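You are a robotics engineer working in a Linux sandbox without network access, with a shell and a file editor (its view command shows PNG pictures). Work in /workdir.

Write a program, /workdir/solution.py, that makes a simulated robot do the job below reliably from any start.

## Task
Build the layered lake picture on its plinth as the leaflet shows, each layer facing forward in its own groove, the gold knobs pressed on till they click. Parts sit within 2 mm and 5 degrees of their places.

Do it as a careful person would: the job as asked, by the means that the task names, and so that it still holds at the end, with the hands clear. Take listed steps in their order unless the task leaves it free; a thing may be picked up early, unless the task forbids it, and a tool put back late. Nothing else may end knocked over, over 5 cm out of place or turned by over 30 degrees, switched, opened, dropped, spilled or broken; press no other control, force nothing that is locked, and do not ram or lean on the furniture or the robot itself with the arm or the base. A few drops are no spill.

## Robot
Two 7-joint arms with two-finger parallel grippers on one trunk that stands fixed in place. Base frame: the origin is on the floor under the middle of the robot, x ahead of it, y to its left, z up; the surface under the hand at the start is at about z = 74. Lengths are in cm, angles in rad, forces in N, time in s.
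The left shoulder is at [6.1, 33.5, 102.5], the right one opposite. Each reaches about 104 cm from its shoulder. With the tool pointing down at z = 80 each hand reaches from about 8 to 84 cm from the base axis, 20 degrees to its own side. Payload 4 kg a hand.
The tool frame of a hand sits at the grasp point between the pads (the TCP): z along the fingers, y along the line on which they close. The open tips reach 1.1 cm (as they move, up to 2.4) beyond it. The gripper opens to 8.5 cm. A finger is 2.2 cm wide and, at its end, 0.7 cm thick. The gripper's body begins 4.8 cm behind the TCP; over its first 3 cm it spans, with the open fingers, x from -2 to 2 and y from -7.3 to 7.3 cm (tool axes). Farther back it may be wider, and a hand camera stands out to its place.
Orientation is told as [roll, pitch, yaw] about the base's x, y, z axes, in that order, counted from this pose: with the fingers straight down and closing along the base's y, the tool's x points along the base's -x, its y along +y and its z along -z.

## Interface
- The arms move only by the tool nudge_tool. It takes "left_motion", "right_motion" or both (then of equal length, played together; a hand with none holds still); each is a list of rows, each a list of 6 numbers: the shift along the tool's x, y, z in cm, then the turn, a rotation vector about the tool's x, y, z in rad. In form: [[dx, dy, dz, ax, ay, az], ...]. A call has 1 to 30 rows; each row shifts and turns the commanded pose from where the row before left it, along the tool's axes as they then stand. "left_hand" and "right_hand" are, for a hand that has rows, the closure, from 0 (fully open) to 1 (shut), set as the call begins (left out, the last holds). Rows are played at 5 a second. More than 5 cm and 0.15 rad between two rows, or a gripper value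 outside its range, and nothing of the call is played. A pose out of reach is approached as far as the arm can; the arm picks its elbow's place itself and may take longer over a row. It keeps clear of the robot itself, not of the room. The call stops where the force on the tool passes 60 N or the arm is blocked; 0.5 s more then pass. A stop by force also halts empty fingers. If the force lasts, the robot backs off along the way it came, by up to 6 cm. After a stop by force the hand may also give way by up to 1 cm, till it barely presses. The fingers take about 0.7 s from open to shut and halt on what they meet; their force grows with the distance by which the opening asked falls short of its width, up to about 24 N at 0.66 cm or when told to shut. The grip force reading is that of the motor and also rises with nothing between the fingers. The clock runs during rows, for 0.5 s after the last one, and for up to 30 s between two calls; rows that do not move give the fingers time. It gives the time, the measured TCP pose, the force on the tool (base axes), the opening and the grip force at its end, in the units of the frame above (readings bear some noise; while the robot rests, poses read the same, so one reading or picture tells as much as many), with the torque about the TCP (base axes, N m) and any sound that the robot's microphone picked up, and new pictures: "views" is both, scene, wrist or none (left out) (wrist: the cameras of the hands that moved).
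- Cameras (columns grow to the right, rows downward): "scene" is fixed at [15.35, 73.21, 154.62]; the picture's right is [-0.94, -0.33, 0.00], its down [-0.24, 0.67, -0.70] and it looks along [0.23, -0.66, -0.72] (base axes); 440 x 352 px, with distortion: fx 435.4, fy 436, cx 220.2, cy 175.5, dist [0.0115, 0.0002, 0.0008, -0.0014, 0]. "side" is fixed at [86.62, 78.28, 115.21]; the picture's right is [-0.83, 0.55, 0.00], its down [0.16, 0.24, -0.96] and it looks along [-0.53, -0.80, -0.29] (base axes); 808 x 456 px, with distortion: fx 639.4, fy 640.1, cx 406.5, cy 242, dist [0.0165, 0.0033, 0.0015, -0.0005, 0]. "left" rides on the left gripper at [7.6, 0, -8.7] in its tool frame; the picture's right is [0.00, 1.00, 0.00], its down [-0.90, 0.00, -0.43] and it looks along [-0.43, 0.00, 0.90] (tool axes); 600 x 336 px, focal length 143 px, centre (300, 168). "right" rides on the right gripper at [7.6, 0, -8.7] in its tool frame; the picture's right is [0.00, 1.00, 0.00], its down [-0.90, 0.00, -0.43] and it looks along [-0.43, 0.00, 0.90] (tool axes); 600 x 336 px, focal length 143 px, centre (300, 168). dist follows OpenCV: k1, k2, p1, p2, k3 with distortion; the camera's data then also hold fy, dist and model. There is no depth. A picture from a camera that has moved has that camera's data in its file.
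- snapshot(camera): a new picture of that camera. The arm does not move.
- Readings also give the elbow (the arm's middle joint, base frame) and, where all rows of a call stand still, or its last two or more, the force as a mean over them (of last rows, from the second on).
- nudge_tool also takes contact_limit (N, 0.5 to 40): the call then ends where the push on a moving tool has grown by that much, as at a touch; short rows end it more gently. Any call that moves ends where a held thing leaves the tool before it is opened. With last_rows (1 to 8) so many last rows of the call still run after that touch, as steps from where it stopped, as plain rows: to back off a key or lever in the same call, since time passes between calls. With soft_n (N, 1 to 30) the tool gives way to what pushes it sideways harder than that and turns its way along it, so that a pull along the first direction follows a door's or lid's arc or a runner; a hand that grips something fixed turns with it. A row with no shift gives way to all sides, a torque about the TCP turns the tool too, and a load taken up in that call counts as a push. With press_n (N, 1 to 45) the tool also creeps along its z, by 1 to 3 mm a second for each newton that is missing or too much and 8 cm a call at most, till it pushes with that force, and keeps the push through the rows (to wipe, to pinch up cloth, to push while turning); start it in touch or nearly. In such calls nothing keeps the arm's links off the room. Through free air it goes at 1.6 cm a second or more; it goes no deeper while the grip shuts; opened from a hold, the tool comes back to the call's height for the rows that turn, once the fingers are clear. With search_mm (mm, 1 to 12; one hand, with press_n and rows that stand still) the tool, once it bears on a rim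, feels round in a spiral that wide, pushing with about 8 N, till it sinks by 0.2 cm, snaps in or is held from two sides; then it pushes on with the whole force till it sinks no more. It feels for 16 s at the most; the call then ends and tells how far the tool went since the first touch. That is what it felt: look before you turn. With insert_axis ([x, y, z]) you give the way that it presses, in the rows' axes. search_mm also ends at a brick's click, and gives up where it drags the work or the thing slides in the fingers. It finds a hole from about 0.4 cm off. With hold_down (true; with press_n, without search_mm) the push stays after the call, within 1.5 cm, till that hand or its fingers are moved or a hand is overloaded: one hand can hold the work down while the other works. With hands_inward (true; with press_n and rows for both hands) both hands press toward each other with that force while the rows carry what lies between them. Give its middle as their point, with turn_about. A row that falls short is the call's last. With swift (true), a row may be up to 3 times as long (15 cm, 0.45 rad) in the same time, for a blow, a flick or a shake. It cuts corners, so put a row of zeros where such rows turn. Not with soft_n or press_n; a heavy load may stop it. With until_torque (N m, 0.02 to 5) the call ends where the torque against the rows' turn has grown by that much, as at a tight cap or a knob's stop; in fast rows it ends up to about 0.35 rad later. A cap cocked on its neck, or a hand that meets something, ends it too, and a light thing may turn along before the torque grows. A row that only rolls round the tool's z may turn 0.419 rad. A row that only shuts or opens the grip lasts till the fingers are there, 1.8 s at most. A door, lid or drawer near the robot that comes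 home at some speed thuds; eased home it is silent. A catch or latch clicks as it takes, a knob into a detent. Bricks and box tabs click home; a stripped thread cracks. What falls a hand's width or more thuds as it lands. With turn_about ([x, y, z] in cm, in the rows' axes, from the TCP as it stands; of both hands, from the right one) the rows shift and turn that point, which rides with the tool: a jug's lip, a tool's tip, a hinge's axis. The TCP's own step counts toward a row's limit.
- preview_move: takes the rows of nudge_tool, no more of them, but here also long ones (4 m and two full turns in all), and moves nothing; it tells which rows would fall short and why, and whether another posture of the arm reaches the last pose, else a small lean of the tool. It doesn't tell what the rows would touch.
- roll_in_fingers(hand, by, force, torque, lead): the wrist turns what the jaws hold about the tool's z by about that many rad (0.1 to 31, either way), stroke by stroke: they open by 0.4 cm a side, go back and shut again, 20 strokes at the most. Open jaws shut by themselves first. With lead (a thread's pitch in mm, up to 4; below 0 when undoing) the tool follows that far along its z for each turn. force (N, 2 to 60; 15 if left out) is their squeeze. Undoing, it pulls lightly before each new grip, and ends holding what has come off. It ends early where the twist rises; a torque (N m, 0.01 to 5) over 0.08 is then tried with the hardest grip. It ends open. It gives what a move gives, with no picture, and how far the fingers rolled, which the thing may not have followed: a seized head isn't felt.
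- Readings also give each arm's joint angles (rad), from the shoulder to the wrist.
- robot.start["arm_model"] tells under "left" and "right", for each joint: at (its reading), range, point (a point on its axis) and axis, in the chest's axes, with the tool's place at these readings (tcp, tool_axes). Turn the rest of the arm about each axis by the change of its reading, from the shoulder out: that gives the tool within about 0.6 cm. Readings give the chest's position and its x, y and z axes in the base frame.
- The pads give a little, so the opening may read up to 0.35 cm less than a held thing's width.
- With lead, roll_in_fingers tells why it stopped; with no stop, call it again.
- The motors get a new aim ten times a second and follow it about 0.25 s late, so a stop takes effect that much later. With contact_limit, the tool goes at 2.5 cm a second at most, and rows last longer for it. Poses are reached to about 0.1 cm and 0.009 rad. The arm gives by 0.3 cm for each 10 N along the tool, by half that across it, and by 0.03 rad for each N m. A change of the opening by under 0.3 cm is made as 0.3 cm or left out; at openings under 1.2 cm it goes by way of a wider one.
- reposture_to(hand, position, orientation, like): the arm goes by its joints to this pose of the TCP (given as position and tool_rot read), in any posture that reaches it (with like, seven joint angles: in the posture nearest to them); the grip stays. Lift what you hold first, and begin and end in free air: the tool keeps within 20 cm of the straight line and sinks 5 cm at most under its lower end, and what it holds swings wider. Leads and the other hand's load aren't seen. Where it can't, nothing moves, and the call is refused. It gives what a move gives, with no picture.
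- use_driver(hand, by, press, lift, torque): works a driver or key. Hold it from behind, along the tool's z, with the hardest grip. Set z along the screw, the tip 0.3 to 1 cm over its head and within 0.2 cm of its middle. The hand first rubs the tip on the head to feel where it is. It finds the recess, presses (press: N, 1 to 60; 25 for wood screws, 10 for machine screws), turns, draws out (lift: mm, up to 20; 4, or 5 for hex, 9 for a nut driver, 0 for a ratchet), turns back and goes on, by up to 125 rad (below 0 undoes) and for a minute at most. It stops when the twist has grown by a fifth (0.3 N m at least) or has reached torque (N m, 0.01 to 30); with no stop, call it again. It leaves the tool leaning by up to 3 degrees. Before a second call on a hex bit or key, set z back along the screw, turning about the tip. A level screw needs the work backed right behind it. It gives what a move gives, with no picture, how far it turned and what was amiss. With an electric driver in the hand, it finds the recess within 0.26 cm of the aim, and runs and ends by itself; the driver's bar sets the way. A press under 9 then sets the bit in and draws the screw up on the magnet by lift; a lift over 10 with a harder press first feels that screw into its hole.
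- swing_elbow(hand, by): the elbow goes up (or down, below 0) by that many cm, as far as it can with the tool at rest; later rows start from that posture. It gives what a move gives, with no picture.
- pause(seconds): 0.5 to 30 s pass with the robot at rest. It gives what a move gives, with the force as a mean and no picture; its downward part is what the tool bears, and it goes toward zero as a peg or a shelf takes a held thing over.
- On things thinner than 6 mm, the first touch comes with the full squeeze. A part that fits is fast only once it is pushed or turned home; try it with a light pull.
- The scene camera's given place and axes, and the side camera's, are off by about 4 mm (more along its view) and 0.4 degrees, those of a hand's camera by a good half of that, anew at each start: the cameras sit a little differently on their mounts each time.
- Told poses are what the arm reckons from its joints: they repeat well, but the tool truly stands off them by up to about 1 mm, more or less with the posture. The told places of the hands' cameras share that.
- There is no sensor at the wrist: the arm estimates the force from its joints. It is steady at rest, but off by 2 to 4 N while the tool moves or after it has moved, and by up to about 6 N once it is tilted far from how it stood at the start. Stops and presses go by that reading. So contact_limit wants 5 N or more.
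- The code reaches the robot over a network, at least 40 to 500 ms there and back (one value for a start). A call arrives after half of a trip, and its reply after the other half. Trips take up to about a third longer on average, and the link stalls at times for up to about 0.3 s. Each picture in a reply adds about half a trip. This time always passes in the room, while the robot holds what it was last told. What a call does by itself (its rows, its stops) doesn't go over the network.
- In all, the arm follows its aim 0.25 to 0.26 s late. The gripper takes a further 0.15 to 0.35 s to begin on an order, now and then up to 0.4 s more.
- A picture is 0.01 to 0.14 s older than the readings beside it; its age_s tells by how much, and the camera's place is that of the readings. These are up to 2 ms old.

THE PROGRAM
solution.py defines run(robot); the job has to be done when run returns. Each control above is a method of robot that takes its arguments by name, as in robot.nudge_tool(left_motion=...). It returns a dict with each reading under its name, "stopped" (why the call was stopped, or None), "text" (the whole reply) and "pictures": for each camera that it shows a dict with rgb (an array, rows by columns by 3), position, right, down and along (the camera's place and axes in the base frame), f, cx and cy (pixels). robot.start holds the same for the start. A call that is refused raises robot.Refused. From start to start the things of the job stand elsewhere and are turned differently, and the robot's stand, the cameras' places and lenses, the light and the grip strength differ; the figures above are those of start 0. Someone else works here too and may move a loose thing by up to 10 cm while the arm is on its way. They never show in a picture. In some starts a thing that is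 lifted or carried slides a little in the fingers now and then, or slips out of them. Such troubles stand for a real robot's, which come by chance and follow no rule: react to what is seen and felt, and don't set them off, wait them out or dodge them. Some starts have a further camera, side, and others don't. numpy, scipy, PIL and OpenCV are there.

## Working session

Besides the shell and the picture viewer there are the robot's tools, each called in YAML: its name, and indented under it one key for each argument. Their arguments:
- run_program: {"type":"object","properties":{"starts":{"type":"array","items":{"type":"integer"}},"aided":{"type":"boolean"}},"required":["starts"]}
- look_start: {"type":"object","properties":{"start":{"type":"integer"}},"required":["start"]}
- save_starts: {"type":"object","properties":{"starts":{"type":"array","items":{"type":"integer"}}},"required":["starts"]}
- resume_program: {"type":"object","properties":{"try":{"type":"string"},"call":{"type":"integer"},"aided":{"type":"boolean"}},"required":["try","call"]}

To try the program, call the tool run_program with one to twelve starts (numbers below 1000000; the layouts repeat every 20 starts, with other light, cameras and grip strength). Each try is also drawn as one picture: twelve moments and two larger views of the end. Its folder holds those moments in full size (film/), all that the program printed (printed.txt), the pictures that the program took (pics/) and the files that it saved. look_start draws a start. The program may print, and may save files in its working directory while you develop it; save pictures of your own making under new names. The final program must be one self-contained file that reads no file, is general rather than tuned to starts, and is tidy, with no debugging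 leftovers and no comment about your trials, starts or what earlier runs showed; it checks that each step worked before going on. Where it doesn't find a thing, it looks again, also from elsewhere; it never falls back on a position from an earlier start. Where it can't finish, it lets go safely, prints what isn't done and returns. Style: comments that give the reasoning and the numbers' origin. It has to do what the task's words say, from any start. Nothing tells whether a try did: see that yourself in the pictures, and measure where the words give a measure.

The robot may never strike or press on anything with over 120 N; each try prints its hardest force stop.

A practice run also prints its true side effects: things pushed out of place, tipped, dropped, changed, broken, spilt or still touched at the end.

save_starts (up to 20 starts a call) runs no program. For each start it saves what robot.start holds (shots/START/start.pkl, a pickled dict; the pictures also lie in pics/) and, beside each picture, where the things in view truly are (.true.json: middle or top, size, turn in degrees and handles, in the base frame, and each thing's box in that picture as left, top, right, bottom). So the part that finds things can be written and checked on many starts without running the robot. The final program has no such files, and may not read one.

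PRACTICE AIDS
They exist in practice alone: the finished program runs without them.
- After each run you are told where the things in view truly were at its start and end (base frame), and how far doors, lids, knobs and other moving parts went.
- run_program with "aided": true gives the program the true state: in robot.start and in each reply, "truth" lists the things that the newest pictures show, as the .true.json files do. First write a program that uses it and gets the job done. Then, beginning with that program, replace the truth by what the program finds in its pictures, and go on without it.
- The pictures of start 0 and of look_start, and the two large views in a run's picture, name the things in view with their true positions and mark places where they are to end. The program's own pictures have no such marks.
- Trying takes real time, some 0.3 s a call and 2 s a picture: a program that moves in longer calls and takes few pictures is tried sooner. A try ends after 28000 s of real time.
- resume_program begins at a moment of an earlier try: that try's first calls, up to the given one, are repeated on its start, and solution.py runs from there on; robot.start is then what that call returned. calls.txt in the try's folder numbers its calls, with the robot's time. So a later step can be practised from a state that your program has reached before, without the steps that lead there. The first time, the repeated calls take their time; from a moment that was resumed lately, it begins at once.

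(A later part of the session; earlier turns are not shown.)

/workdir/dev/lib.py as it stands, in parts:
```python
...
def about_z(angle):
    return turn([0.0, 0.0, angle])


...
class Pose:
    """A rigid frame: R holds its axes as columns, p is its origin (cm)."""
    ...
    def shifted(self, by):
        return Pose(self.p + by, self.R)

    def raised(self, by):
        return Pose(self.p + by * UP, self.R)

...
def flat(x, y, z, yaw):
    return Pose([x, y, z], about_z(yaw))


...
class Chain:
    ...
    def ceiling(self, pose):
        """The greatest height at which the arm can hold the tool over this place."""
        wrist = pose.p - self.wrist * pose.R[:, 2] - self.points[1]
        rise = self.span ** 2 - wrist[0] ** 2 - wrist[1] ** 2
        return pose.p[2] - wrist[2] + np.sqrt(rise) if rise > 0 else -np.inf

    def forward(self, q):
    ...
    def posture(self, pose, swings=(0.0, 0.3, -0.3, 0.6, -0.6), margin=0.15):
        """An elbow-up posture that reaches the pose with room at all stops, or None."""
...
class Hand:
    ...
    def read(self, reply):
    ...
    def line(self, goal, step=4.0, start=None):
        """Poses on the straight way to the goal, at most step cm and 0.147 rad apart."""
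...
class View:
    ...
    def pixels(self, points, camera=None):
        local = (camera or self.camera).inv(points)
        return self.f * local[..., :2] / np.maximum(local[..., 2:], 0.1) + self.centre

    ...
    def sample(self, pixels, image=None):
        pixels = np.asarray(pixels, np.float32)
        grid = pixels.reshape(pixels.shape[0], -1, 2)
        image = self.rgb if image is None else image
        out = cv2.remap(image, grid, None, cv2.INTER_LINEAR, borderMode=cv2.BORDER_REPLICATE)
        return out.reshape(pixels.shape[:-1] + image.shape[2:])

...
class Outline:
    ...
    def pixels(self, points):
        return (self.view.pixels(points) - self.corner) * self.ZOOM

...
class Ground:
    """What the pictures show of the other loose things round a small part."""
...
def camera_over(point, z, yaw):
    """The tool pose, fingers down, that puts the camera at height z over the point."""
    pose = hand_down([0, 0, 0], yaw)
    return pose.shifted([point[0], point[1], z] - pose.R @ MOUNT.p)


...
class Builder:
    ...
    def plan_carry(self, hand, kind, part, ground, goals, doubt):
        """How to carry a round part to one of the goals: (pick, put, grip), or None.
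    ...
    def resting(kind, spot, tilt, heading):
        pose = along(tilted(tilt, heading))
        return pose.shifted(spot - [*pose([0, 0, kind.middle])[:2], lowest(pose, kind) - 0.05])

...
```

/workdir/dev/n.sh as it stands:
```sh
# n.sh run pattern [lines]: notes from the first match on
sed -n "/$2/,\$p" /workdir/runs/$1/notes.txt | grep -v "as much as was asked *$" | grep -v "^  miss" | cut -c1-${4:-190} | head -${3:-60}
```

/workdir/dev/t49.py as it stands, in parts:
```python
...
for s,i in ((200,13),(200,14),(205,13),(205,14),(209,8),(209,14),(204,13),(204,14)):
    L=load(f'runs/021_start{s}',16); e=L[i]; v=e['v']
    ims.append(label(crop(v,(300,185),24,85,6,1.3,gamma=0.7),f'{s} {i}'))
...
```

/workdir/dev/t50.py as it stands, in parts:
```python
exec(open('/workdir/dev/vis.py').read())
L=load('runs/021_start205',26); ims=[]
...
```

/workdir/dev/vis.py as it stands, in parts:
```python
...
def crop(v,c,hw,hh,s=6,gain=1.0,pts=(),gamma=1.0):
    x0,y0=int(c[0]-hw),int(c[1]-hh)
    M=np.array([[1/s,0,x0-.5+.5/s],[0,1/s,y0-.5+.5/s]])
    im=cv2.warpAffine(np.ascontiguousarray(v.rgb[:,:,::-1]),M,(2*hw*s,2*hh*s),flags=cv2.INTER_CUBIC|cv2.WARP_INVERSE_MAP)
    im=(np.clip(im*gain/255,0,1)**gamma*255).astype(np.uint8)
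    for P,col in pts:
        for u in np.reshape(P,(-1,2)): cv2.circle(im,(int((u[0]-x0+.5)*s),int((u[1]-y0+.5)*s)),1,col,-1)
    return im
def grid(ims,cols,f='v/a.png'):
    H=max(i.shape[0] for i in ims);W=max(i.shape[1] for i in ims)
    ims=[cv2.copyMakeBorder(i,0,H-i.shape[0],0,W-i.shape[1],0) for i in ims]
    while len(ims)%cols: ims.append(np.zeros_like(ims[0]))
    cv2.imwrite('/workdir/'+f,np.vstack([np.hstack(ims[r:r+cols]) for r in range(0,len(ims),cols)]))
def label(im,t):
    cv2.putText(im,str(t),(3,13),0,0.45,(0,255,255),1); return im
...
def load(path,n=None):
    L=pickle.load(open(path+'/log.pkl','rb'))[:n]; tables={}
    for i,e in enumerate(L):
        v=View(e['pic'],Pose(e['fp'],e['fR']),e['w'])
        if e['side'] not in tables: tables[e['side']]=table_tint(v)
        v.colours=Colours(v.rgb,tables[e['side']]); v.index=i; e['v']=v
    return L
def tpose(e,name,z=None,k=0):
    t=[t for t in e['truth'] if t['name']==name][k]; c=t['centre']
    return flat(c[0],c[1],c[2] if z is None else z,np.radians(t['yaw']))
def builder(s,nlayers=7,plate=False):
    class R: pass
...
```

```bash
cd /workdir && cat dev/t43.py; sh dev/n.sh 021_start214 "set_rose (<class" 70 170 | grep -v "~true\|before swing\|swing [rl]"
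```

```text
# offline coverage of the small-part planner
exec(open('dev/vis.py').read())
class R: pass
rng=np.random.default_rng(int(sys.argv[1]))
for s in sys.argv[2:]:
    L=load(f'runs/017_start{s}'); T={}
    k=[i for i,e in enumerate(L) if 'locate' in e['tag']][0]
    for e in L[:k+1]:
        for u in e['truth'] or []: T[u['name']]=u
    r=R(); r.start=pickle.load(open(f'shots/{int(s)%20}/start.pkl','rb')); b=Builder(r)
    P = lambda n, z: flat(*T[n]['centre'][:2], z, np.radians(T[n]['yaw']))
    b.plinth, b.board, b.rack_board = P('picture plinth', 76.4), P('picture frame board', 74.8) * flat(0,0,0,np.pi/2), P('picture layer board', 74.8) * flat(0,0,0,np.pi/2)
    b.leaflet_x=b.board.p[0]+16; b.overview=L[k]['v']
    small=[np.array(t['centre']) for t in L[k]['truth'] if 'rose' in t['name'] or 'knob' in t['name']]
    n=0
    while n<14:
        kind=[Knob,PinkRose][n%2]; tilt=rng.choice(kind.tilts+kind.tilts[1:2]); c=small[rng.integers(len(small))]+np.r_[rng.uniform(-9,9,2),0]
        loc=b.board.inv(c); on=(np.abs(loc[:2])<BOARD[:2]).all(); c[2]=74.8 if on else 74
        pose=b.resting(kind,c,tilt,rng.uniform(0,360)).raised(0.05)
        if c[0]<20 or min(x.distance(pose(kind.solid)).min() for x in b.obstacles()[:2]+b.obstacles()[3:]+([] if on else b.obstacles()[2:3]))<=0.01: continue
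        G=Ground([b.overview],pose,kind)
        if Ground([b.overview],Pose([0,0,0]),kind).occupied(pose(kind.solid)): continue
        n+=1; goal=b.plinth*(Pose([6.95,1.4,10.5]) if kind is Knob else Pose([-4,-3.5,-0.75])); out=[]; t0=time.time()
        for h in (b.right,b.left):
            try:
                (pick,put,grip),d=b.plan_step(h,kind,pose,G,goal,[]); ln=lambda p:round(np.degrees(np.arccos(-p.R[2,2])))
                out.append('%s %s pick %d put %d tilt %d at %s%s'%(h.side[0],d,ln(pick*grip),ln(put*grip),tilt_of(put),put.p[:2].round(),' END'*int(abs(grip.R[2,1])>0.9))); break
            except Trouble as e: out.append(h.side[0]+' NONE')
        print(s,kind.name[:4],tilt,c.round(1),'pl',b.plinth.inv(c)[:2].round(1),*out,'%.0fs'%(time.time()-t0),flush=True)
== set_rose (<class '<run_path>.GreenRose'>, 1) right 263 t450
  small green rose 71 [ 41.5  -27.08  76.03] [0. 0. 1.] cost 1.37 lead 1.60
  way False [46.28  5.46 75.65] lean 38 pick 38 put 37 True [0.   0.   1.76]
  before grip [ 0.01  0.09 -0.15]
  gripped 2.24 18 N
!! set_rose out of the right hand's reach 279 
== set_rose (<class '<run_path>.GreenRose'>, 1) left 287 t492
  small green rose 78 [ 41.57 -26.87  76.02] [0. 0. 1.] cost 1.43 lead 1.56
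  way False [46.28  5.46 75.65] lean 22 pick 22 put 22 False [0.   0.   1.61]
  before grip [0.03 0.12 0.02]
  gripped 2.24 18 N
  plinth 81 [ 0.11 -0.15  0.17] 0.36 [0.01 0.01] 78 111
  front 81 [ 0.05 -0.1   0.02] -0.3537169842215279 [0.01 0.01] 70 73
  rim -0.13 [-0.04  0.04 -0.03] [-0.02  0.09 -0.01]
  fed [0. 0. 0.] [0.02 0.01 0.65] 0.52 0.57
  rose top -0.05
== set_rose (<class '<run_path>.PinkRose'>, -1) right 320 t553
  small pink rose 85 [ 53.02 -10.29  75.01] [0. 0. 1.] cost 1.15 lead 0.84
  way True [ 45.7  -24.18  75.12] lean 30 pick 30 put 32 False [-0.    0.    1.76]
  before grip [ 0.    0.04 -0.  ]
  gripped 2.30 13 N
  small pink rose 90 [ 45.9  -23.03  75.45] [0.05 0.88 0.47] cost 0.69 lead 1.29
  way True [ 51.4  -26.88  75.12] lean 60 pick 2 put 2 False [0.   0.   1.31]
  before grip [-0.    0.15 -0.09]
  gripped 2.24 18 N
  small pink rose 95 [ 51.49 -25.74  75.39] [0.   0.88 0.47] cost 0.62 lead 1.21
  way True [ 54.1  -32.58  75.12] lean 60 pick 2 put 2 False [0.   0.   1.31]
  before grip [-0.02  0.13 -0.08]
  gripped 2.21 18 N
  small pink rose 100 [ 54.13 -31.47  75.35] [-0.05  0.88  0.47] cost 0.69 lead 1.20
  way True [ 38.51 -56.69  74.32] lean 60 pick 2 put 2 False [0.   0.   1.31]
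  before grip [ 0.02  0.13 -0.08]
  gripped 2.27 18 N
!! set_rose the right hand fell short of its aim 406 
   #408 t713 nudge r {} [ 40.48 -63.76  83.03] F [-0.2  3.1 -4.4] w 7.01 stops so far: 1, the hardest at 66 N | stopped in row 3 (right hand): the force on the tool passe
== set_rose (<class '<run_path>.PinkRose'>, -1) left 409 t716
  not pink rose [ 40.11 -54.4   75.7 ] 0 False
   #415 t729 repos l {'hand': 'left'} [ 34.45  15.82 103.52] F [-0.1  0.3  0. ] w 0.0 stops so far: 1, the hardest at 66 N [ 0.46  0.09 -0.09  1.81  0.01  1.25 -0.55]
!! set_rose out of the left hand's reach 419 
== set_rose (<class '<run_path>.PinkRose'>, -1) right 422 t736
!! set_rose the right hand fell short of its aim 431 
   #433 t752 nudge r {} [ 41.96 -64.22  88.84] F [ 0.6  1.4 -0.2] w 7.04 stops so far: 2, the hardest at 66 N | stopped in row 3 (right hand): the force on the tool passe
== set_rose (<class '<run_path>.PinkRose'>, -1) left 434 t755
  not pink rose [ 40.09 -54.32  75.7 ] 0 False
   #440 t770 repos l {'hand': 'left'} [ 34.47  15.84 103.48] F [ 1.7 -0.3 -0.5] w 0.0 stops so far: 2, the hardest at 66 N [ 0.5   0.08 -0.04  1.81  0.    1.25 -0.54]
!! set_rose out of the left hand's reach 444 
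== set_rose (<class '<run_path>.PinkRose'>, -1) right 447 t778
!! set_rose the right hand fell short of its aim 456 
   #458 t794 nudge r {} [ 41.83 -64.08  88.12] F [0.4 0.8 2.5] w 7.04 stops so far: 3, the hardest at 66 N | stopped in row 3 (right hand): the force on the tool passed i
== set_rose (<class '<run_path>.PinkRose'>, -1) left 459 t797
  not pink rose [ 40.04 -54.41  75.7 ] 0 False
!! set_rose out of the left hand's reach 467 
== set_rose (<class '<run_path>.PinkRose'>, -1) right 470 t816
!! set_rose the right hand fell short of its aim 479 
   #481 t833 nudge r {} [ 41.93 -64.16  88.89] F [0.3 2.7 2.2] w 7.04 stops so far: 4, the hardest at 66 N | stopped in row 3 (right hand): the force on the tool passed i
== set_rose (<class '<run_path>.PinkRose'>, -1) left 482 t836
  not pink rose [ 40.08 -54.43  75.7 ] 0 False
!! set_rose out of the left hand's reach 490 
== set_rose (<class '<run_path>.PinkRose'>, -1) right 493 t854
!! set_rose the right hand fell short of its aim 502 
   #505 t872 nudge r {} [ 41.91 -64.05  95.41] F [-1.1  3.   5.2] w 7.04 stops so far: 5, the hardest at 66 N | stopped in row 3 (right hand): the force on the tool passe
```

```bash
cd /workdir && ls shots/14 shots/14/pics 2>/dev/null | head -20; python3 - <<'E'
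import pickle,cv2,numpy as np,json,glob
ims=[]
for s in range(20):
    st=pickle.load(open(f'/workdir/shots/{s}/start.pkl','rb')); im=np.ascontiguousarray(st['pictures']['scene']['rgb'][:,:,::-1]); im=cv2.resize(im,(400,320))
    cv2.putText(im,str(s),(4,18),0,0.7,(0,255,255),2); ims.append(im)
cv2.imwrite('/workdir/v/a.png',np.vstack([np.hstack(ims[r:r+5]) for r in range(0,20,5)]))
E
```

```text
shots/14:
pics
start.pkl

shots/14/pics:
000_left.json
000_left.png
000_left.true.json
000_right.json
000_right.png
000_right.true.json
000_scene.json
000_scene.png
000_scene.true.json
000_side.json
000_side.png
000_side.true.json
```

View /workdir/v/a.png

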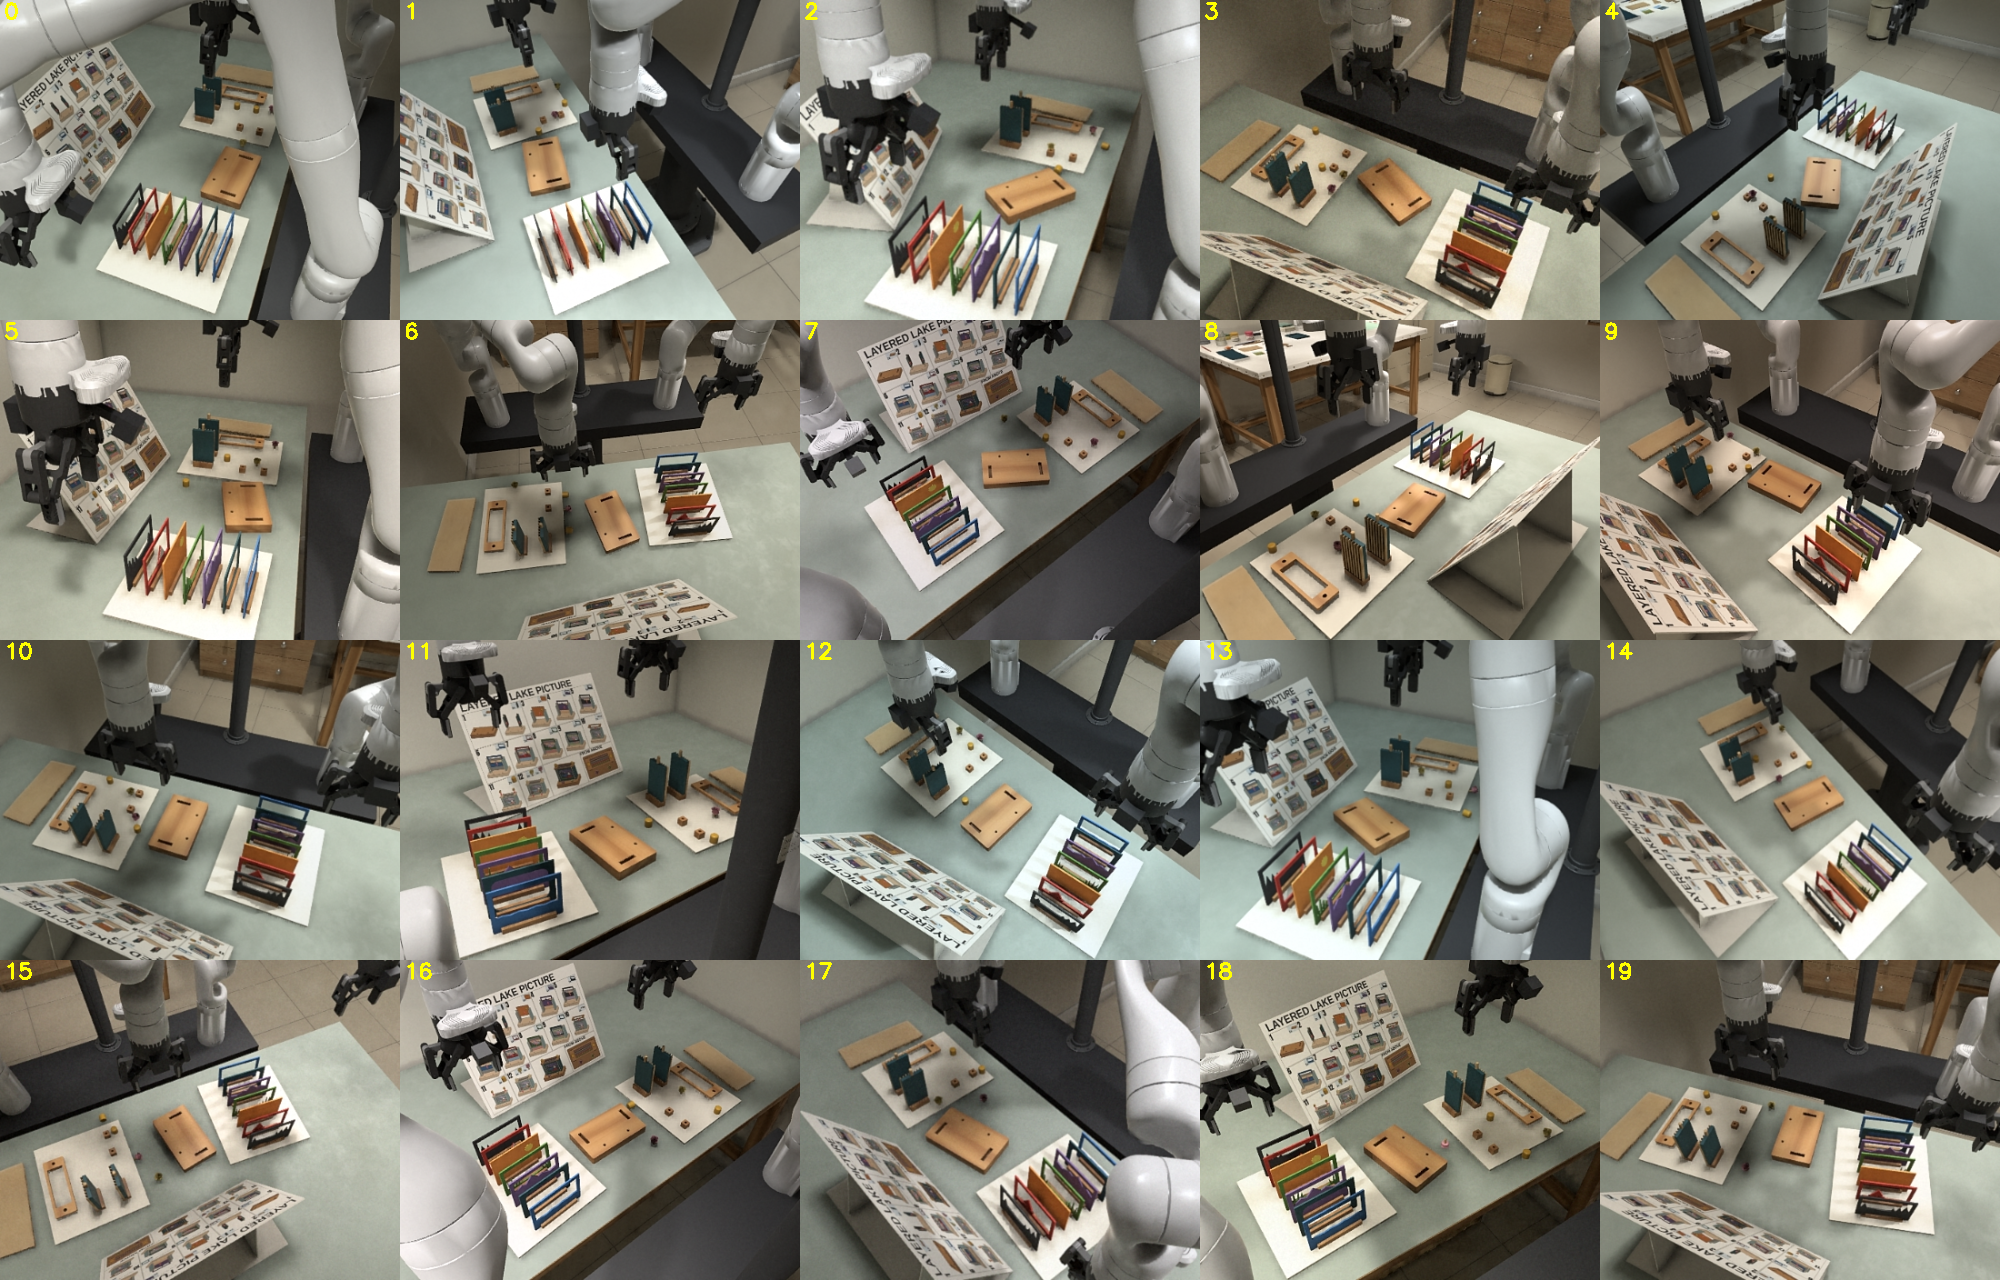

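```bash
cd /workdir && python3 - <<'E'
import json,glob,numpy as np
for s in range(20):
    T={}
    for f in glob.glob(f'shots/{s}/pics/*.true.json'):
        j=json.load(open(f)); j=j if isinstance(j,list) else j.get('things',j)
        for t in j: T[t['name']]=t
    if s==0: print(list(T))
    g=lambda n: '%6.1f %6.1f %5.0f |'%(*T[n]['centre'][:2],T[n]['yaw']) if n in T else '-'*21+'|'
    print('%2d'%s,*[g(n) for n in ('picture plinth','picture frame board','picture layer board','cardboard base',[k for k in T if 'leaf' in k][0] if any('leaf' in k for k in T) else 'x')])
E
cat > dev/t51.py <<'E'
exec(open('/workdir/dev/vis.py').read())
ims=[]
for s in (214,209,203,207):
    L=load(f'runs/021_start{s}',6); v=L[0]['v']
    X,Y=np.meshgrid(np.arange(110,0,-0.25),np.arange(70,-100,-0.25),indexing='ij')
    im=v.sample(v.pixels(np.stack([X,Y,74+0*X],-1)))[:,:,::-1].astype(np.uint8).copy()
    for y in range(60,-100,-10): cv2.line(im,((70-y)*4,0),((70-y)*4,10),(0,0,255)); cv2.putText(im,str(y),((70-y)*4-10,24),0,0.35,(0,0,255))
    for x in range(100,0,-10): cv2.putText(im,str(x),(2,(110-x)*4),0,0.35,(0,0,255))
    ims.append(im)
grid(ims,2)
E
python3 dev/t51.py
```

```text
['picture plinth', 'grooved frame side', 'window mount', 'reeds layer', 'boat layer', 'lake layer', 'pines layer', 'mountain layer', 'sky layer', 'open top plate', 'pegged paper rose', 'gold knob', 'picture layer board']
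 0   31.8    3.7    86 | ---------------------|   38.2   27.5   -92 | ---------------------| ---------------------|
 1   55.5    1.6    80 | ---------------------|   52.8   28.1   -92 | ---------------------| ---------------------|
 2   39.2    2.7    52 |   44.0  -23.5   -90 | ---------------------| ---------------------| ---------------------|
 3   38.5    2.4    67 | ---------------------|   44.0   28.5   -90 | ---------------------| ---------------------|
 4   42.7   -3.2   119 | ---------------------| ---------------------| ---------------------|   67.5  -10.8   -82 |
 5   31.9    0.8   104 | ---------------------| ---------------------| ---------------------|   69.4   -0.3   -97 |
 6   55.6    3.3    14 |   52.6  -23.6   -91 | ---------------------| ---------------------| ---------------------|
 7   42.9  -12.7    57 | ---------------------|   44.0   13.5   -90 | ---------------------| ---------------------|
 8   52.0   -2.4   -83 | ---------------------|   46.8   23.8   -88 | ---------------------| ---------------------|
 9   36.1   -9.3    95 | ---------------------|   44.9   16.3   -97 | ---------------------| ---------------------|
10   35.7   -5.6   179 | ---------------------| ---------------------| ---------------------|   69.6   -5.3   -95 |
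11   37.0  -11.4     6 | ---------------------|   37.9   11.6   -99 | ---------------------| ---------------------|
12   45.9    1.4   180 |   44.0  -23.5   -90 | ---------------------| ---------------------| ---------------------|
13   43.8    8.6   -26 | ---------------------|   39.0   33.5   -90 | ---------------------| ---------------------|
14   50.0    1.8   177 |   54.0  -23.5   -90 | ---------------------| ---------------------| ---------------------|
15   38.6    9.6     9 | ---------------------| ---------------------| ---------------------|   68.5    0.4   -85 |
16   43.0   -7.5   -90 | ---------------------|   42.8   16.9   -86 | ---------------------| ---------------------|
17   42.6    5.9   -75 |   37.3  -18.8   -92 | ---------------------| ---------------------| ---------------------|
18   48.6   -1.0    13 | ---------------------|   49.5   21.9   -86 | ---------------------| ---------------------|
19   37.3   -7.0     3 | ---------------------|   42.5   17.6   -80 | ---------------------| ---------------------|
```

View /workdir/v/a.png

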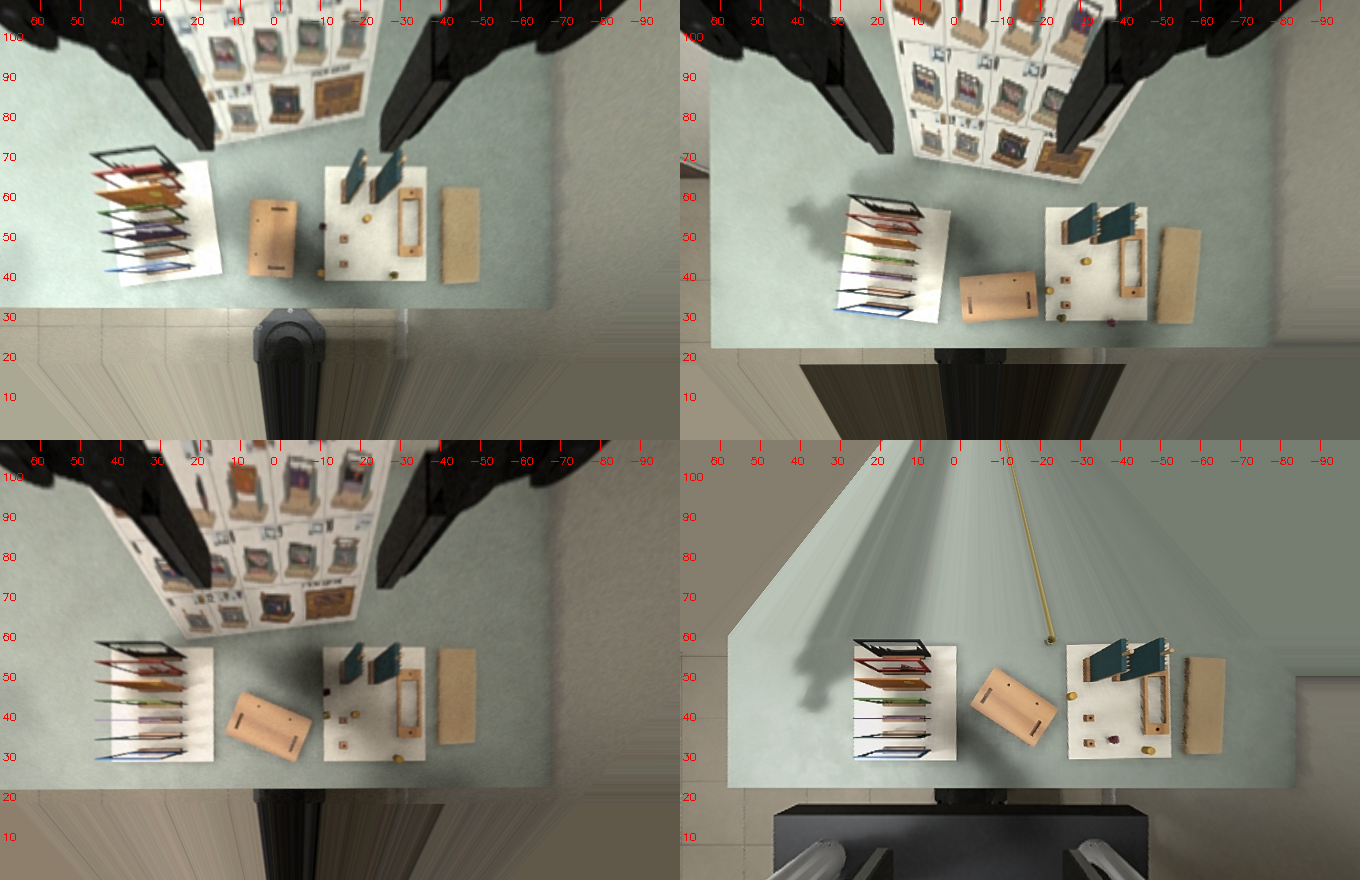

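```bash
cd /workdir && cat > dev/t52.py <<'E'
exec(open('/workdir/dev/vis.py').read())
for p in ['021_start%d'%s for s in (203,204,205,207,208,209,211,212,216)]+['017_start13','015_start15','015_start37']:
    try: L=pickle.load(open(f'runs/{p}/log.pkl','rb'))
    except Exception as e: print(p,e); continue
    b=builder(p.split('start')[1]); by=[t['centre'][1] for e in L for t in e['truth'] or [] if t['name']=='picture frame board'][0]
    el=np.array([b.right.chain.forward(e['q'])[1][3] for e in L if e['side']=='right'])
    print(p,by,'elbow gap to wall',(el[:,1].min()-(by-44)).round(1),el[el[:,1].argmin()])
L=load('runs/021_start214',76); e=L[73]; print(e['tag'],e['q'])
b=builder(14,7,True); b.plinth=tpose(L[66],'picture plinth',76.4); b.board=tpose(L[0],'picture frame board',74.8)*flat(0,0,0,np.pi/2); b.rack_board=tpose(L[0],'picture layer board',74.8)*flat(0,0,0,np.pi/2); b.leaflet_x=b.board.p[0]+16
G=Ground([],Pose(),PinkRose)
for sign in (1,-1):
  seat=Pose([sign*4,-3.5,-0.75])
  for h in (b.right,b.left):
    for part in (Pose([41.5,-27.08,74.73]),b.resting(PinkRose,np.array([45,-20,74.8]),62,90),b.resting(PinkRose,np.array([45,-20,74.8]),62,0),b.resting(PinkRose,np.array([45,-20,74.8]),62,180)):
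        t0=time.time(); w=b.plan_carry(h,PinkRose,part,G,[b.plinth*seat],0)
        if w:
            tool=w[1]*w[2]; hv=tool.shifted(b.plinth.R@[0,-3.5,3])
            print(sign,h.side,tool.R[:,2],h.chain.posture(tool.raised(2)),h.chain.posture(hv),h.chain.ceiling(hv)-hv.p[2],'%.1fs'%(time.time()-t0))
        else: print(sign,h.side,None,'%.1fs'%(time.time()-t0))
E
python3 dev/t52.py
```

```text
021_start203 -23.5 elbow gap to wall 30.7 [ 18.4  -36.79 142.54]
021_start204 -29.1 elbow gap to wall 28.3 [ 29.06 -44.82 135.65]
021_start205 -23.5 elbow gap to wall 30.7 [ -6.93 -36.77 142.35]
021_start207 -38.6 elbow gap to wall 26.0 [ 20.24 -56.63 134.28]
021_start208 -28.5 elbow gap to wall 30.9 [ 25.7  -41.62 138.66]
021_start209 -33.5 elbow gap to wall 34.3 [ 17.1  -43.23 141.75]
021_start211 -39.0 elbow gap to wall 13.1 [ -0.83 -69.88 121.59]
021_start212 -23.5 elbow gap to wall 34.2 [  9.96 -33.27 144.39]
021_start216 -33.3 elbow gap to wall 35.0 [ 20.73 -42.34 140.76]
017_start13 -18.2 elbow gap to wall 4.7 [ 33.47 -57.46 122.98]
015_start15 -18.5 elbow gap to wall 26.4 [  3.81 -36.14 144.39]
015_start37 -18.8 elbow gap to wall 20.8 [  3.52 -41.98 143.5 ]
take<take_small [0.96 0.82 0.41 2.   0.44 0.72 0.74]Traceback (most recent call last):
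  File "/workdir/dev/t52.py", line 9, in <module>
    b=builder(14,7,True); b.plinth=tpose(L[66],'picture plinth',76.4); b.board=tpose(L[0],'picture frame board',74.8)*flat(0,0,0,np.pi/2); b.rack_board=tpose(L[0],'picture layer board',74.8)*flat(0,0,0,np.pi/2); b.leaflet_x=b.board.p[0]+16
                                                                               ~~~~~^^^^^^^^^^^^^^^^^^^^^^^^^^^^^^^^^
  File "<string>", line 31, in tpose
IndexError: list index out of range
```

```bash
cd /workdir && cat >> dev/vis.py <<'E'
def scene(s,L,k,nl=7,plate=True):
    T={}
    for e in L[:k+1]:
        for u in e['truth'] or []: T[u['name']]=u
    b=builder(s,nl,plate); P=lambda n,z: flat(*T[n]['centre'][:2],z,np.radians(T[n]['yaw']))
    b.plinth,b.board,b.rack_board=P('picture plinth',76.4),P('picture frame board',74.8)*flat(0,0,0,np.pi/2),P('picture layer board',74.8)*flat(0,0,0,np.pi/2)
    b.leaflet_x=b.board.p[0]+16; b.T=T
    return b
E
python3 - <<'E'
s=open('/workdir/dev/t52.py').read()
i=s.index("for p in"); j=s.index("L=load(")
s=s[:i]+s[j:]
i=s.index("b=builder(14"); j=s.index("G=Ground")
s=s[:i]+"b=scene(14,L,70)\n"+s[j:]
open('/workdir/dev/t52.py','w').write(s)
E
python3 dev/t52.py
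```

```text
take<take_small [0.96 0.82 0.41 2.   0.44 0.72 0.74]
1 right [ 0.05 -0.38 -0.92] [ 0.92  1.03  0.    1.02  0.28  1.39 -2.46] [ 0.95  1.09  0.    0.84  0.26  1.51 -2.45] 14.92353186081931 1.2s
1 right [ 0.07 -0.6  -0.79] [0.99 1.24 0.   0.67 0.41 1.75 0.66] None -inf 0.2s
1 right [ 0.05 -0.38 -0.92] [ 0.92  1.02  0.    1.02  0.27  1.4  -2.46] [ 0.95  1.09  0.    0.83  0.26  1.52 -2.45] 14.399123149485675 0.2s
1 right [ 0.07 -0.6  -0.79] [1.   1.25 0.   0.63 0.41 1.77 0.67] None -inf 0.3s
1 left [ 0.05 -0.38 -0.92] [ 0.37  0.63  0.    1.95 -0.79  0.5   1.77] [ 0.29  0.6   0.    1.98 -0.76  0.53  1.82] 50.2694734473495 0.8s
1 left [ 0.06 -0.5  -0.87] [ 0.28  0.65  0.    2.02 -1.12  0.53  2.17] [ 0.2   0.62  0.    2.03 -1.06  0.58  2.18] 52.994045370105184 0.2s
1 left [-0.14 -0.59 -0.79] [ 0.16  0.77  0.    1.83 -0.94  0.85  2.39] [ 0.09  0.74  0.    1.84 -0.89  0.89  2.4 ] 50.908850218784835 0.1s
1 left [-0.14 -0.59 -0.79] [ 0.18  0.77  0.    1.83 -0.95  0.84  2.39] [ 0.1   0.75  0.    1.84 -0.9   0.88  2.4 ] 51.080304617820076 0.3s
-1 right None 0.9s
-1 right None 0.1s
-1 right None 0.1s
-1 right None 0.3s
-1 left [-0.09 -0.37 -0.92] [ 0.3   0.81  0.    1.52 -0.53  0.86  1.86] [ 0.23  0.78  0.    1.54 -0.52  0.88  1.91] 39.80886875769784 0.8s
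-1 left [-0.14 -0.59 -0.79] [ 0.16  0.88  0.    1.53 -0.83  0.97  2.21] [ 0.09  0.86  0.    1.54 -0.79  1.01  2.23] 43.50729433655192 0.2s
-1 left [-0.14 -0.59 -0.79] [ 0.15  0.88  0.    1.53 -0.82  0.98  2.21] [ 0.08  0.86  0.    1.54 -0.79  1.02  2.24] 43.309384895935295 0.1s
-1 left [-0.14 -0.59 -0.79] [ 0.16  0.88  0.    1.53 -0.83  0.97  2.21] [ 0.09  0.86  0.    1.54 -0.79  1.01  2.23] 43.50729433655192 0.3s
```

```bash
cd /workdir && grep -n -B7 -A5 "left hand fell short" runs/021_start200/notes.txt | head -40 | cut -c1-330
```

```text
278-   #434 t663 nudge r {'contact_limit': 5} [35.54  7.22 80.31] F [2.1 0.7 1.9] w 0.0 stopped in row 19 (right hand): the force on the tool changed by as much as was asked 
279-  rose top 0.02
280-== set_rose (<class '<run_path>.PinkRose'>, -1) right 436 t664
281-  not pink rose [ 27.4  -27.12  75.7 ] 0 False
282-!! set_rose no loose pink rose is to be seen 446 
283-== set_rose (<class '<run_path>.PinkRose'>, -1) left 449 t689
284-   #456 t699 nudge l {} [ 19.06 -33.97  81.97] F [ 0.1 -0.4  0.1] w 6.99 left hand out of reach, approached as far as the arm can: row 4 (row 4: the arm would meet the other arm; short by 1.4 cm and 0.0 rad) 
285:!! set_rose the left hand fell short of its aim 458 
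286-   #460 t703 nudge l {} [ 19.08 -33.95  82.01] F [-0.2  0.  -0.7] w 6.99 left hand out of reach, approached as far as the arm can: row 1 (row 1: the arm would meet the other arm; short by 2.8 cm and 0.0 rad) 
287-   #461 t704 nudge l {} [ 19.08 -33.95  82.01] F [-0.1 -0.3 -0.6] w 6.99 left hand out of reach, approached as far as the arm can: row 1 (row 1: the arm would meet the other arm; short by 2.8 cm and 0.0 rad) 
288:!! set_rose the left hand fell short of its aim 463 
289-== set_rose (<class '<run_path>.PinkRose'>, -1) left 465 t708
290-   #466 t709 nudge l {} [ 19.08 -33.95  82.01] F [ 0.1 -0.1 -0.9] w 6.99 left hand out of reach, approached as far as the arm can: row 1 (row 1: the arm would meet the other arm; short by 2.8 cm and 0.0 rad) 
291-   #472 t716 nudge l {} [ 18.85 -33.39  81.94] F [0.6 0.5 0. ] w 6.99 left hand out of reach, approached as far as the arm can: row 4 (row 4: the arm would meet the other arm; short by 0.9 cm and 0.0 rad) 
292:!! set_rose the left hand fell short of its aim 474 
293-   #476 t719 nudge l {} [ 18.88 -33.36  81.97] F [ 0.7  0.5 -0.9] w 6.99 left hand out of reach, approached as far as the arm can: row 1 (row 1: the arm would meet the other arm; short by 3.6 cm and 0.0 rad) 
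294-   #477 t720 nudge l {} [ 18.88 -33.36  81.97] F [ 0.5  0.5 -1. ] w 6.99 left hand out of reach, approached as far as the arm can: row 1 (row 1: the arm would meet the other arm; short by 3.6 cm and 0.0 rad) 
295:!! set_rose the left hand fell short of its aim 479 
296-== set_rose (<class '<run_path>.PinkRose'>, -1) left 481 t724
297-   #482 t725 nudge l {} [ 18.88 -33.36  81.97] F [ 0.4  0.5 -0.8] w 6.99 left hand out of reach, approached as far as the arm can: row 1 (row 1: the arm would meet the other arm; short by 3.6 cm and 0.0 rad) 
298-   #488 t731 nudge l {} [ 18.84 -33.45  81.98] F [ 0.2 -0.8  0.2] w 6.99 left hand out of reach, approached as far as the arm can: row 4 (row 4: the arm would meet the other arm; short by 0.8 cm and 0.0 rad) 
299:!! set_rose the left hand fell short of its aim 490 
300-   #492 t734 nudge l {} [ 18.86 -33.44  82.01] F [ 0.2 -0.2  0.7] w 6.99 left hand out of reach, approached as far as the arm can: row 1 (row 1: the arm would meet the other arm; short by 3.4 cm and 0.0 rad) 
301-   #493 t735 nudge l {} [ 18.86 -33.44  82.01] F [ 0.5 -0.4  0.8] w 6.99 left hand out of reach, approached as far as the arm can: row 1 (row 1: the arm would meet the other arm; short by 3.4 cm and 0.0 rad) 
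302:!! set_rose the left hand fell short of its aim 495 
303-== set_rose (<class '<run_path>.PinkRose'>, -1) left 497 t739
304-   #498 t740 nudge l {} [ 18.86 -33.44  82.01] F [ 0.6 -0.3  0.8] w 6.99 left hand out of reach, approached as far as the arm can: row 1 (row 1: the arm would meet the other arm; short by 3.4 cm and 0.0 rad) 
305-   #504 t746 nudge l {} [ 18.89 -33.31  81.9 ] F [ 0.5 -0.5  0.1] w 6.99 left hand out of reach, approached as far as the arm can: row 4 (row 4: the arm would meet the other arm; short by 0.9 cm and 0.0 rad) 
306:!! set_rose the left hand fell short of its aim 506 
307-   #508 t750 nudge l {} [ 18.9  -33.3   82.01] F [-0.5 -0.1  0.3] w 6.99 left hand out of reach, approached as far as the arm can: row 1 (row 1: the arm would meet the other arm; short by 3.6 cm and 0.0 rad) 
308-   #509 t751 nudge l {} [ 18.89 -33.3   82.01] F [-0.2 -0.2  0.4] w 6.99 left hand out of reach, approached as far as the arm can: row 1 (row 1: the arm would meet the other arm; short by 3.6 cm and 0.0 rad) 
309:!! set_rose the left hand fell short of its aim 511 
310-   #514 t755 nudge l {} [ 18.89 -33.3   82.01] F [-0.2 -0.1  0.3] w 6.99 left hand out of reach, approached as far as the arm can: row 1 (row 1: the arm would meet the other arm; short by 3.6 cm and 0.0 rad) 
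```

```bash
cd /workdir && cat > dev/t53.py <<'E'
exec(open('/workdir/dev/vis.py').read())
L=pickle.load(open('runs/021_start200/log.pkl','rb'))
print([(i,e['n'],e['tag']) for i,e in enumerate(L) if 436<=e['n']<=447])
L=load('runs/021_start200',None); k=[i for i,e in enumerate(L) if 436<=e['n']<=447]
print([t for t in L[k[0]]['truth'] if 'rose' in t['name']])
ims=[label(crop(L[i]['v'],L[i]['v'].pixels(np.array([27.4,-27.12,75.7])),40,40,5),i) for i in k]
grid(ims,4)
E
python3 dev/t53.py
```

```text
[(109, 436, 'set_rose<attempt'), (110, 438, 'look_down<locate'), (111, 440, 'look_down<locate'), (112, 442, 'look_down<locate'), (113, 444, 'look_down<locate'), (114, 446, 'look_down<locate'), (115, 447, 'attempt<attempt')]
[{'name': 'pegged paper rose', 'centre': [27.6, -26.4, 76.1], 'size': [2.4, 2.4, 2.6], 'yaw': -43.0, 'tilt': 0, 'foot_top_z': [74.8, 77.4]}, {'name': 'pegged paper rose', 'centre': [35.6, 7.1, 76.4], 'size': [2.4, 2.4, 2.6], 'yaw': -125.0, 'tilt': 0, 'foot_top_z': [75.1, 77.7]}]
```

View /workdir/v/a.png

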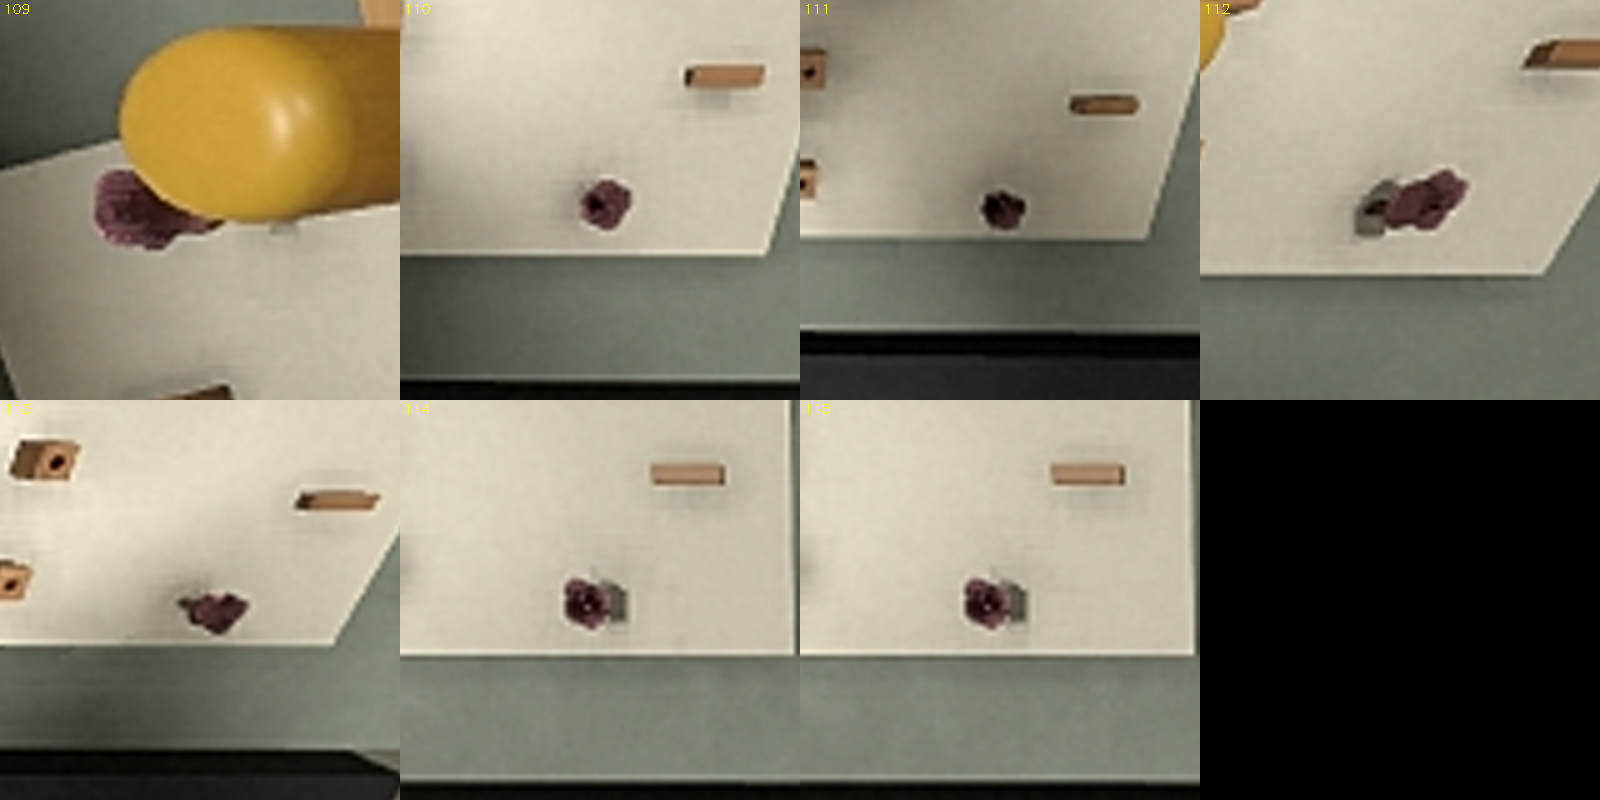

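```bash
cd /workdir && cat > dev/t53.py <<'E'
exec(open('/workdir/dev/vis.py').read())
L=pickle.load(open('runs/021_start200/log.pkl','rb'))
b=scene(200,L,110); hand=b.right; point=np.array([27.4,-27.12,75.7]); print(hand.chain.points[1],b.plinth.p)
for z in (15,20,24):
    for yaw in np.arange(12)*np.pi/6:
        poses = [camera_over(point + about_z(yaw) @ [x, y, 0], point[2] + z, yaw) for x, y in ((2, -8), (-7, 0), (2, 8))]
        print(z,round(np.degrees(yaw)),[('%.0f'%np.linalg.norm((p.p-hand.chain.points[1])[:2]),hand.chain.posture(p,margin=0.25) is not None) for p in poses],end=' ')
    print()
E
python3 dev/t53.py | cut -c1-900
```

```text
[  6.39 -33.37 102.49] [31.7  3.5 76.4]
15 0 [('31', True), ('22', False), ('34', True)] 15 30 [('34', True), ('22', False), ('31', True)] 15 60 [('34', True), ('22', False), ('26', True)] 15 90 [('33', True), ('22', False), ('20', False)] 15 120 [('30', True), ('22', False), ('14', False)] 15 150 [('25', True), ('22', False), ('10', False)] 15 180 [('18', False), ('21', False), ('12', False)] 15 210 [('12', False), ('21', False), ('18', False)] 15 240 [('10', False), ('22', False), ('24', True)] 15 270 [('13', False), ('22', False), ('29', True)] 15 300 [('20', False), ('22', False), ('33', True)] 15 330 [('26', True), ('22', False), ('34', True)] 
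20 0 [('31', True), ('22', True), ('34', True)] 20 30 [('34', True), ('22', True), ('31', True)] 20 60 [('34', True), ('22', True), ('26', True)] 20 90 [('33', True), ('22', True), ('20', True)] 20 120 [('30', True), ('22', True), ('14', False)] 20 150 [('25', True), ('22', True), ('10', False)] 20 180 [('18', False), ('21', True), ('12', False)] 20 210 [('12', False), ('21', True), ('18', False)] 20 240 [('10', False), ('22', True), ('24', True)] 20 270 [('13', False), ('22', True), ('29', True)] 20 300 [('20', True), ('22', True), ('33', True)] 20 330 [('26', True), ('22', True), ('34', True)] 
24 0 [('31', False), ('22', False), ('34', True)] 24 30 [('34', True), ('22', False), ('31', False)] 24 60 [('34', True), ('22', True), ('26', True)] 24 90 [('33', True), ('22', True), ('20', True)] 24 120 [('30', True), ('22', True), ('14', False)] 24 150 [('25', True), ('22', True), ('10', False)] 24 180 [('18', True), ('21', True), ('12', False)] 24 210 [('12', False), ('21', True), ('18', True)] 24 240 [('10', False), ('22', True), ('24', True)] 24 270 [('13', False), ('22', True), ('29', True)] 24 300 [('20', True), ('22', True), ('33', True)] 24 330 [('26', True), ('22', True), ('34', True)] 
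```

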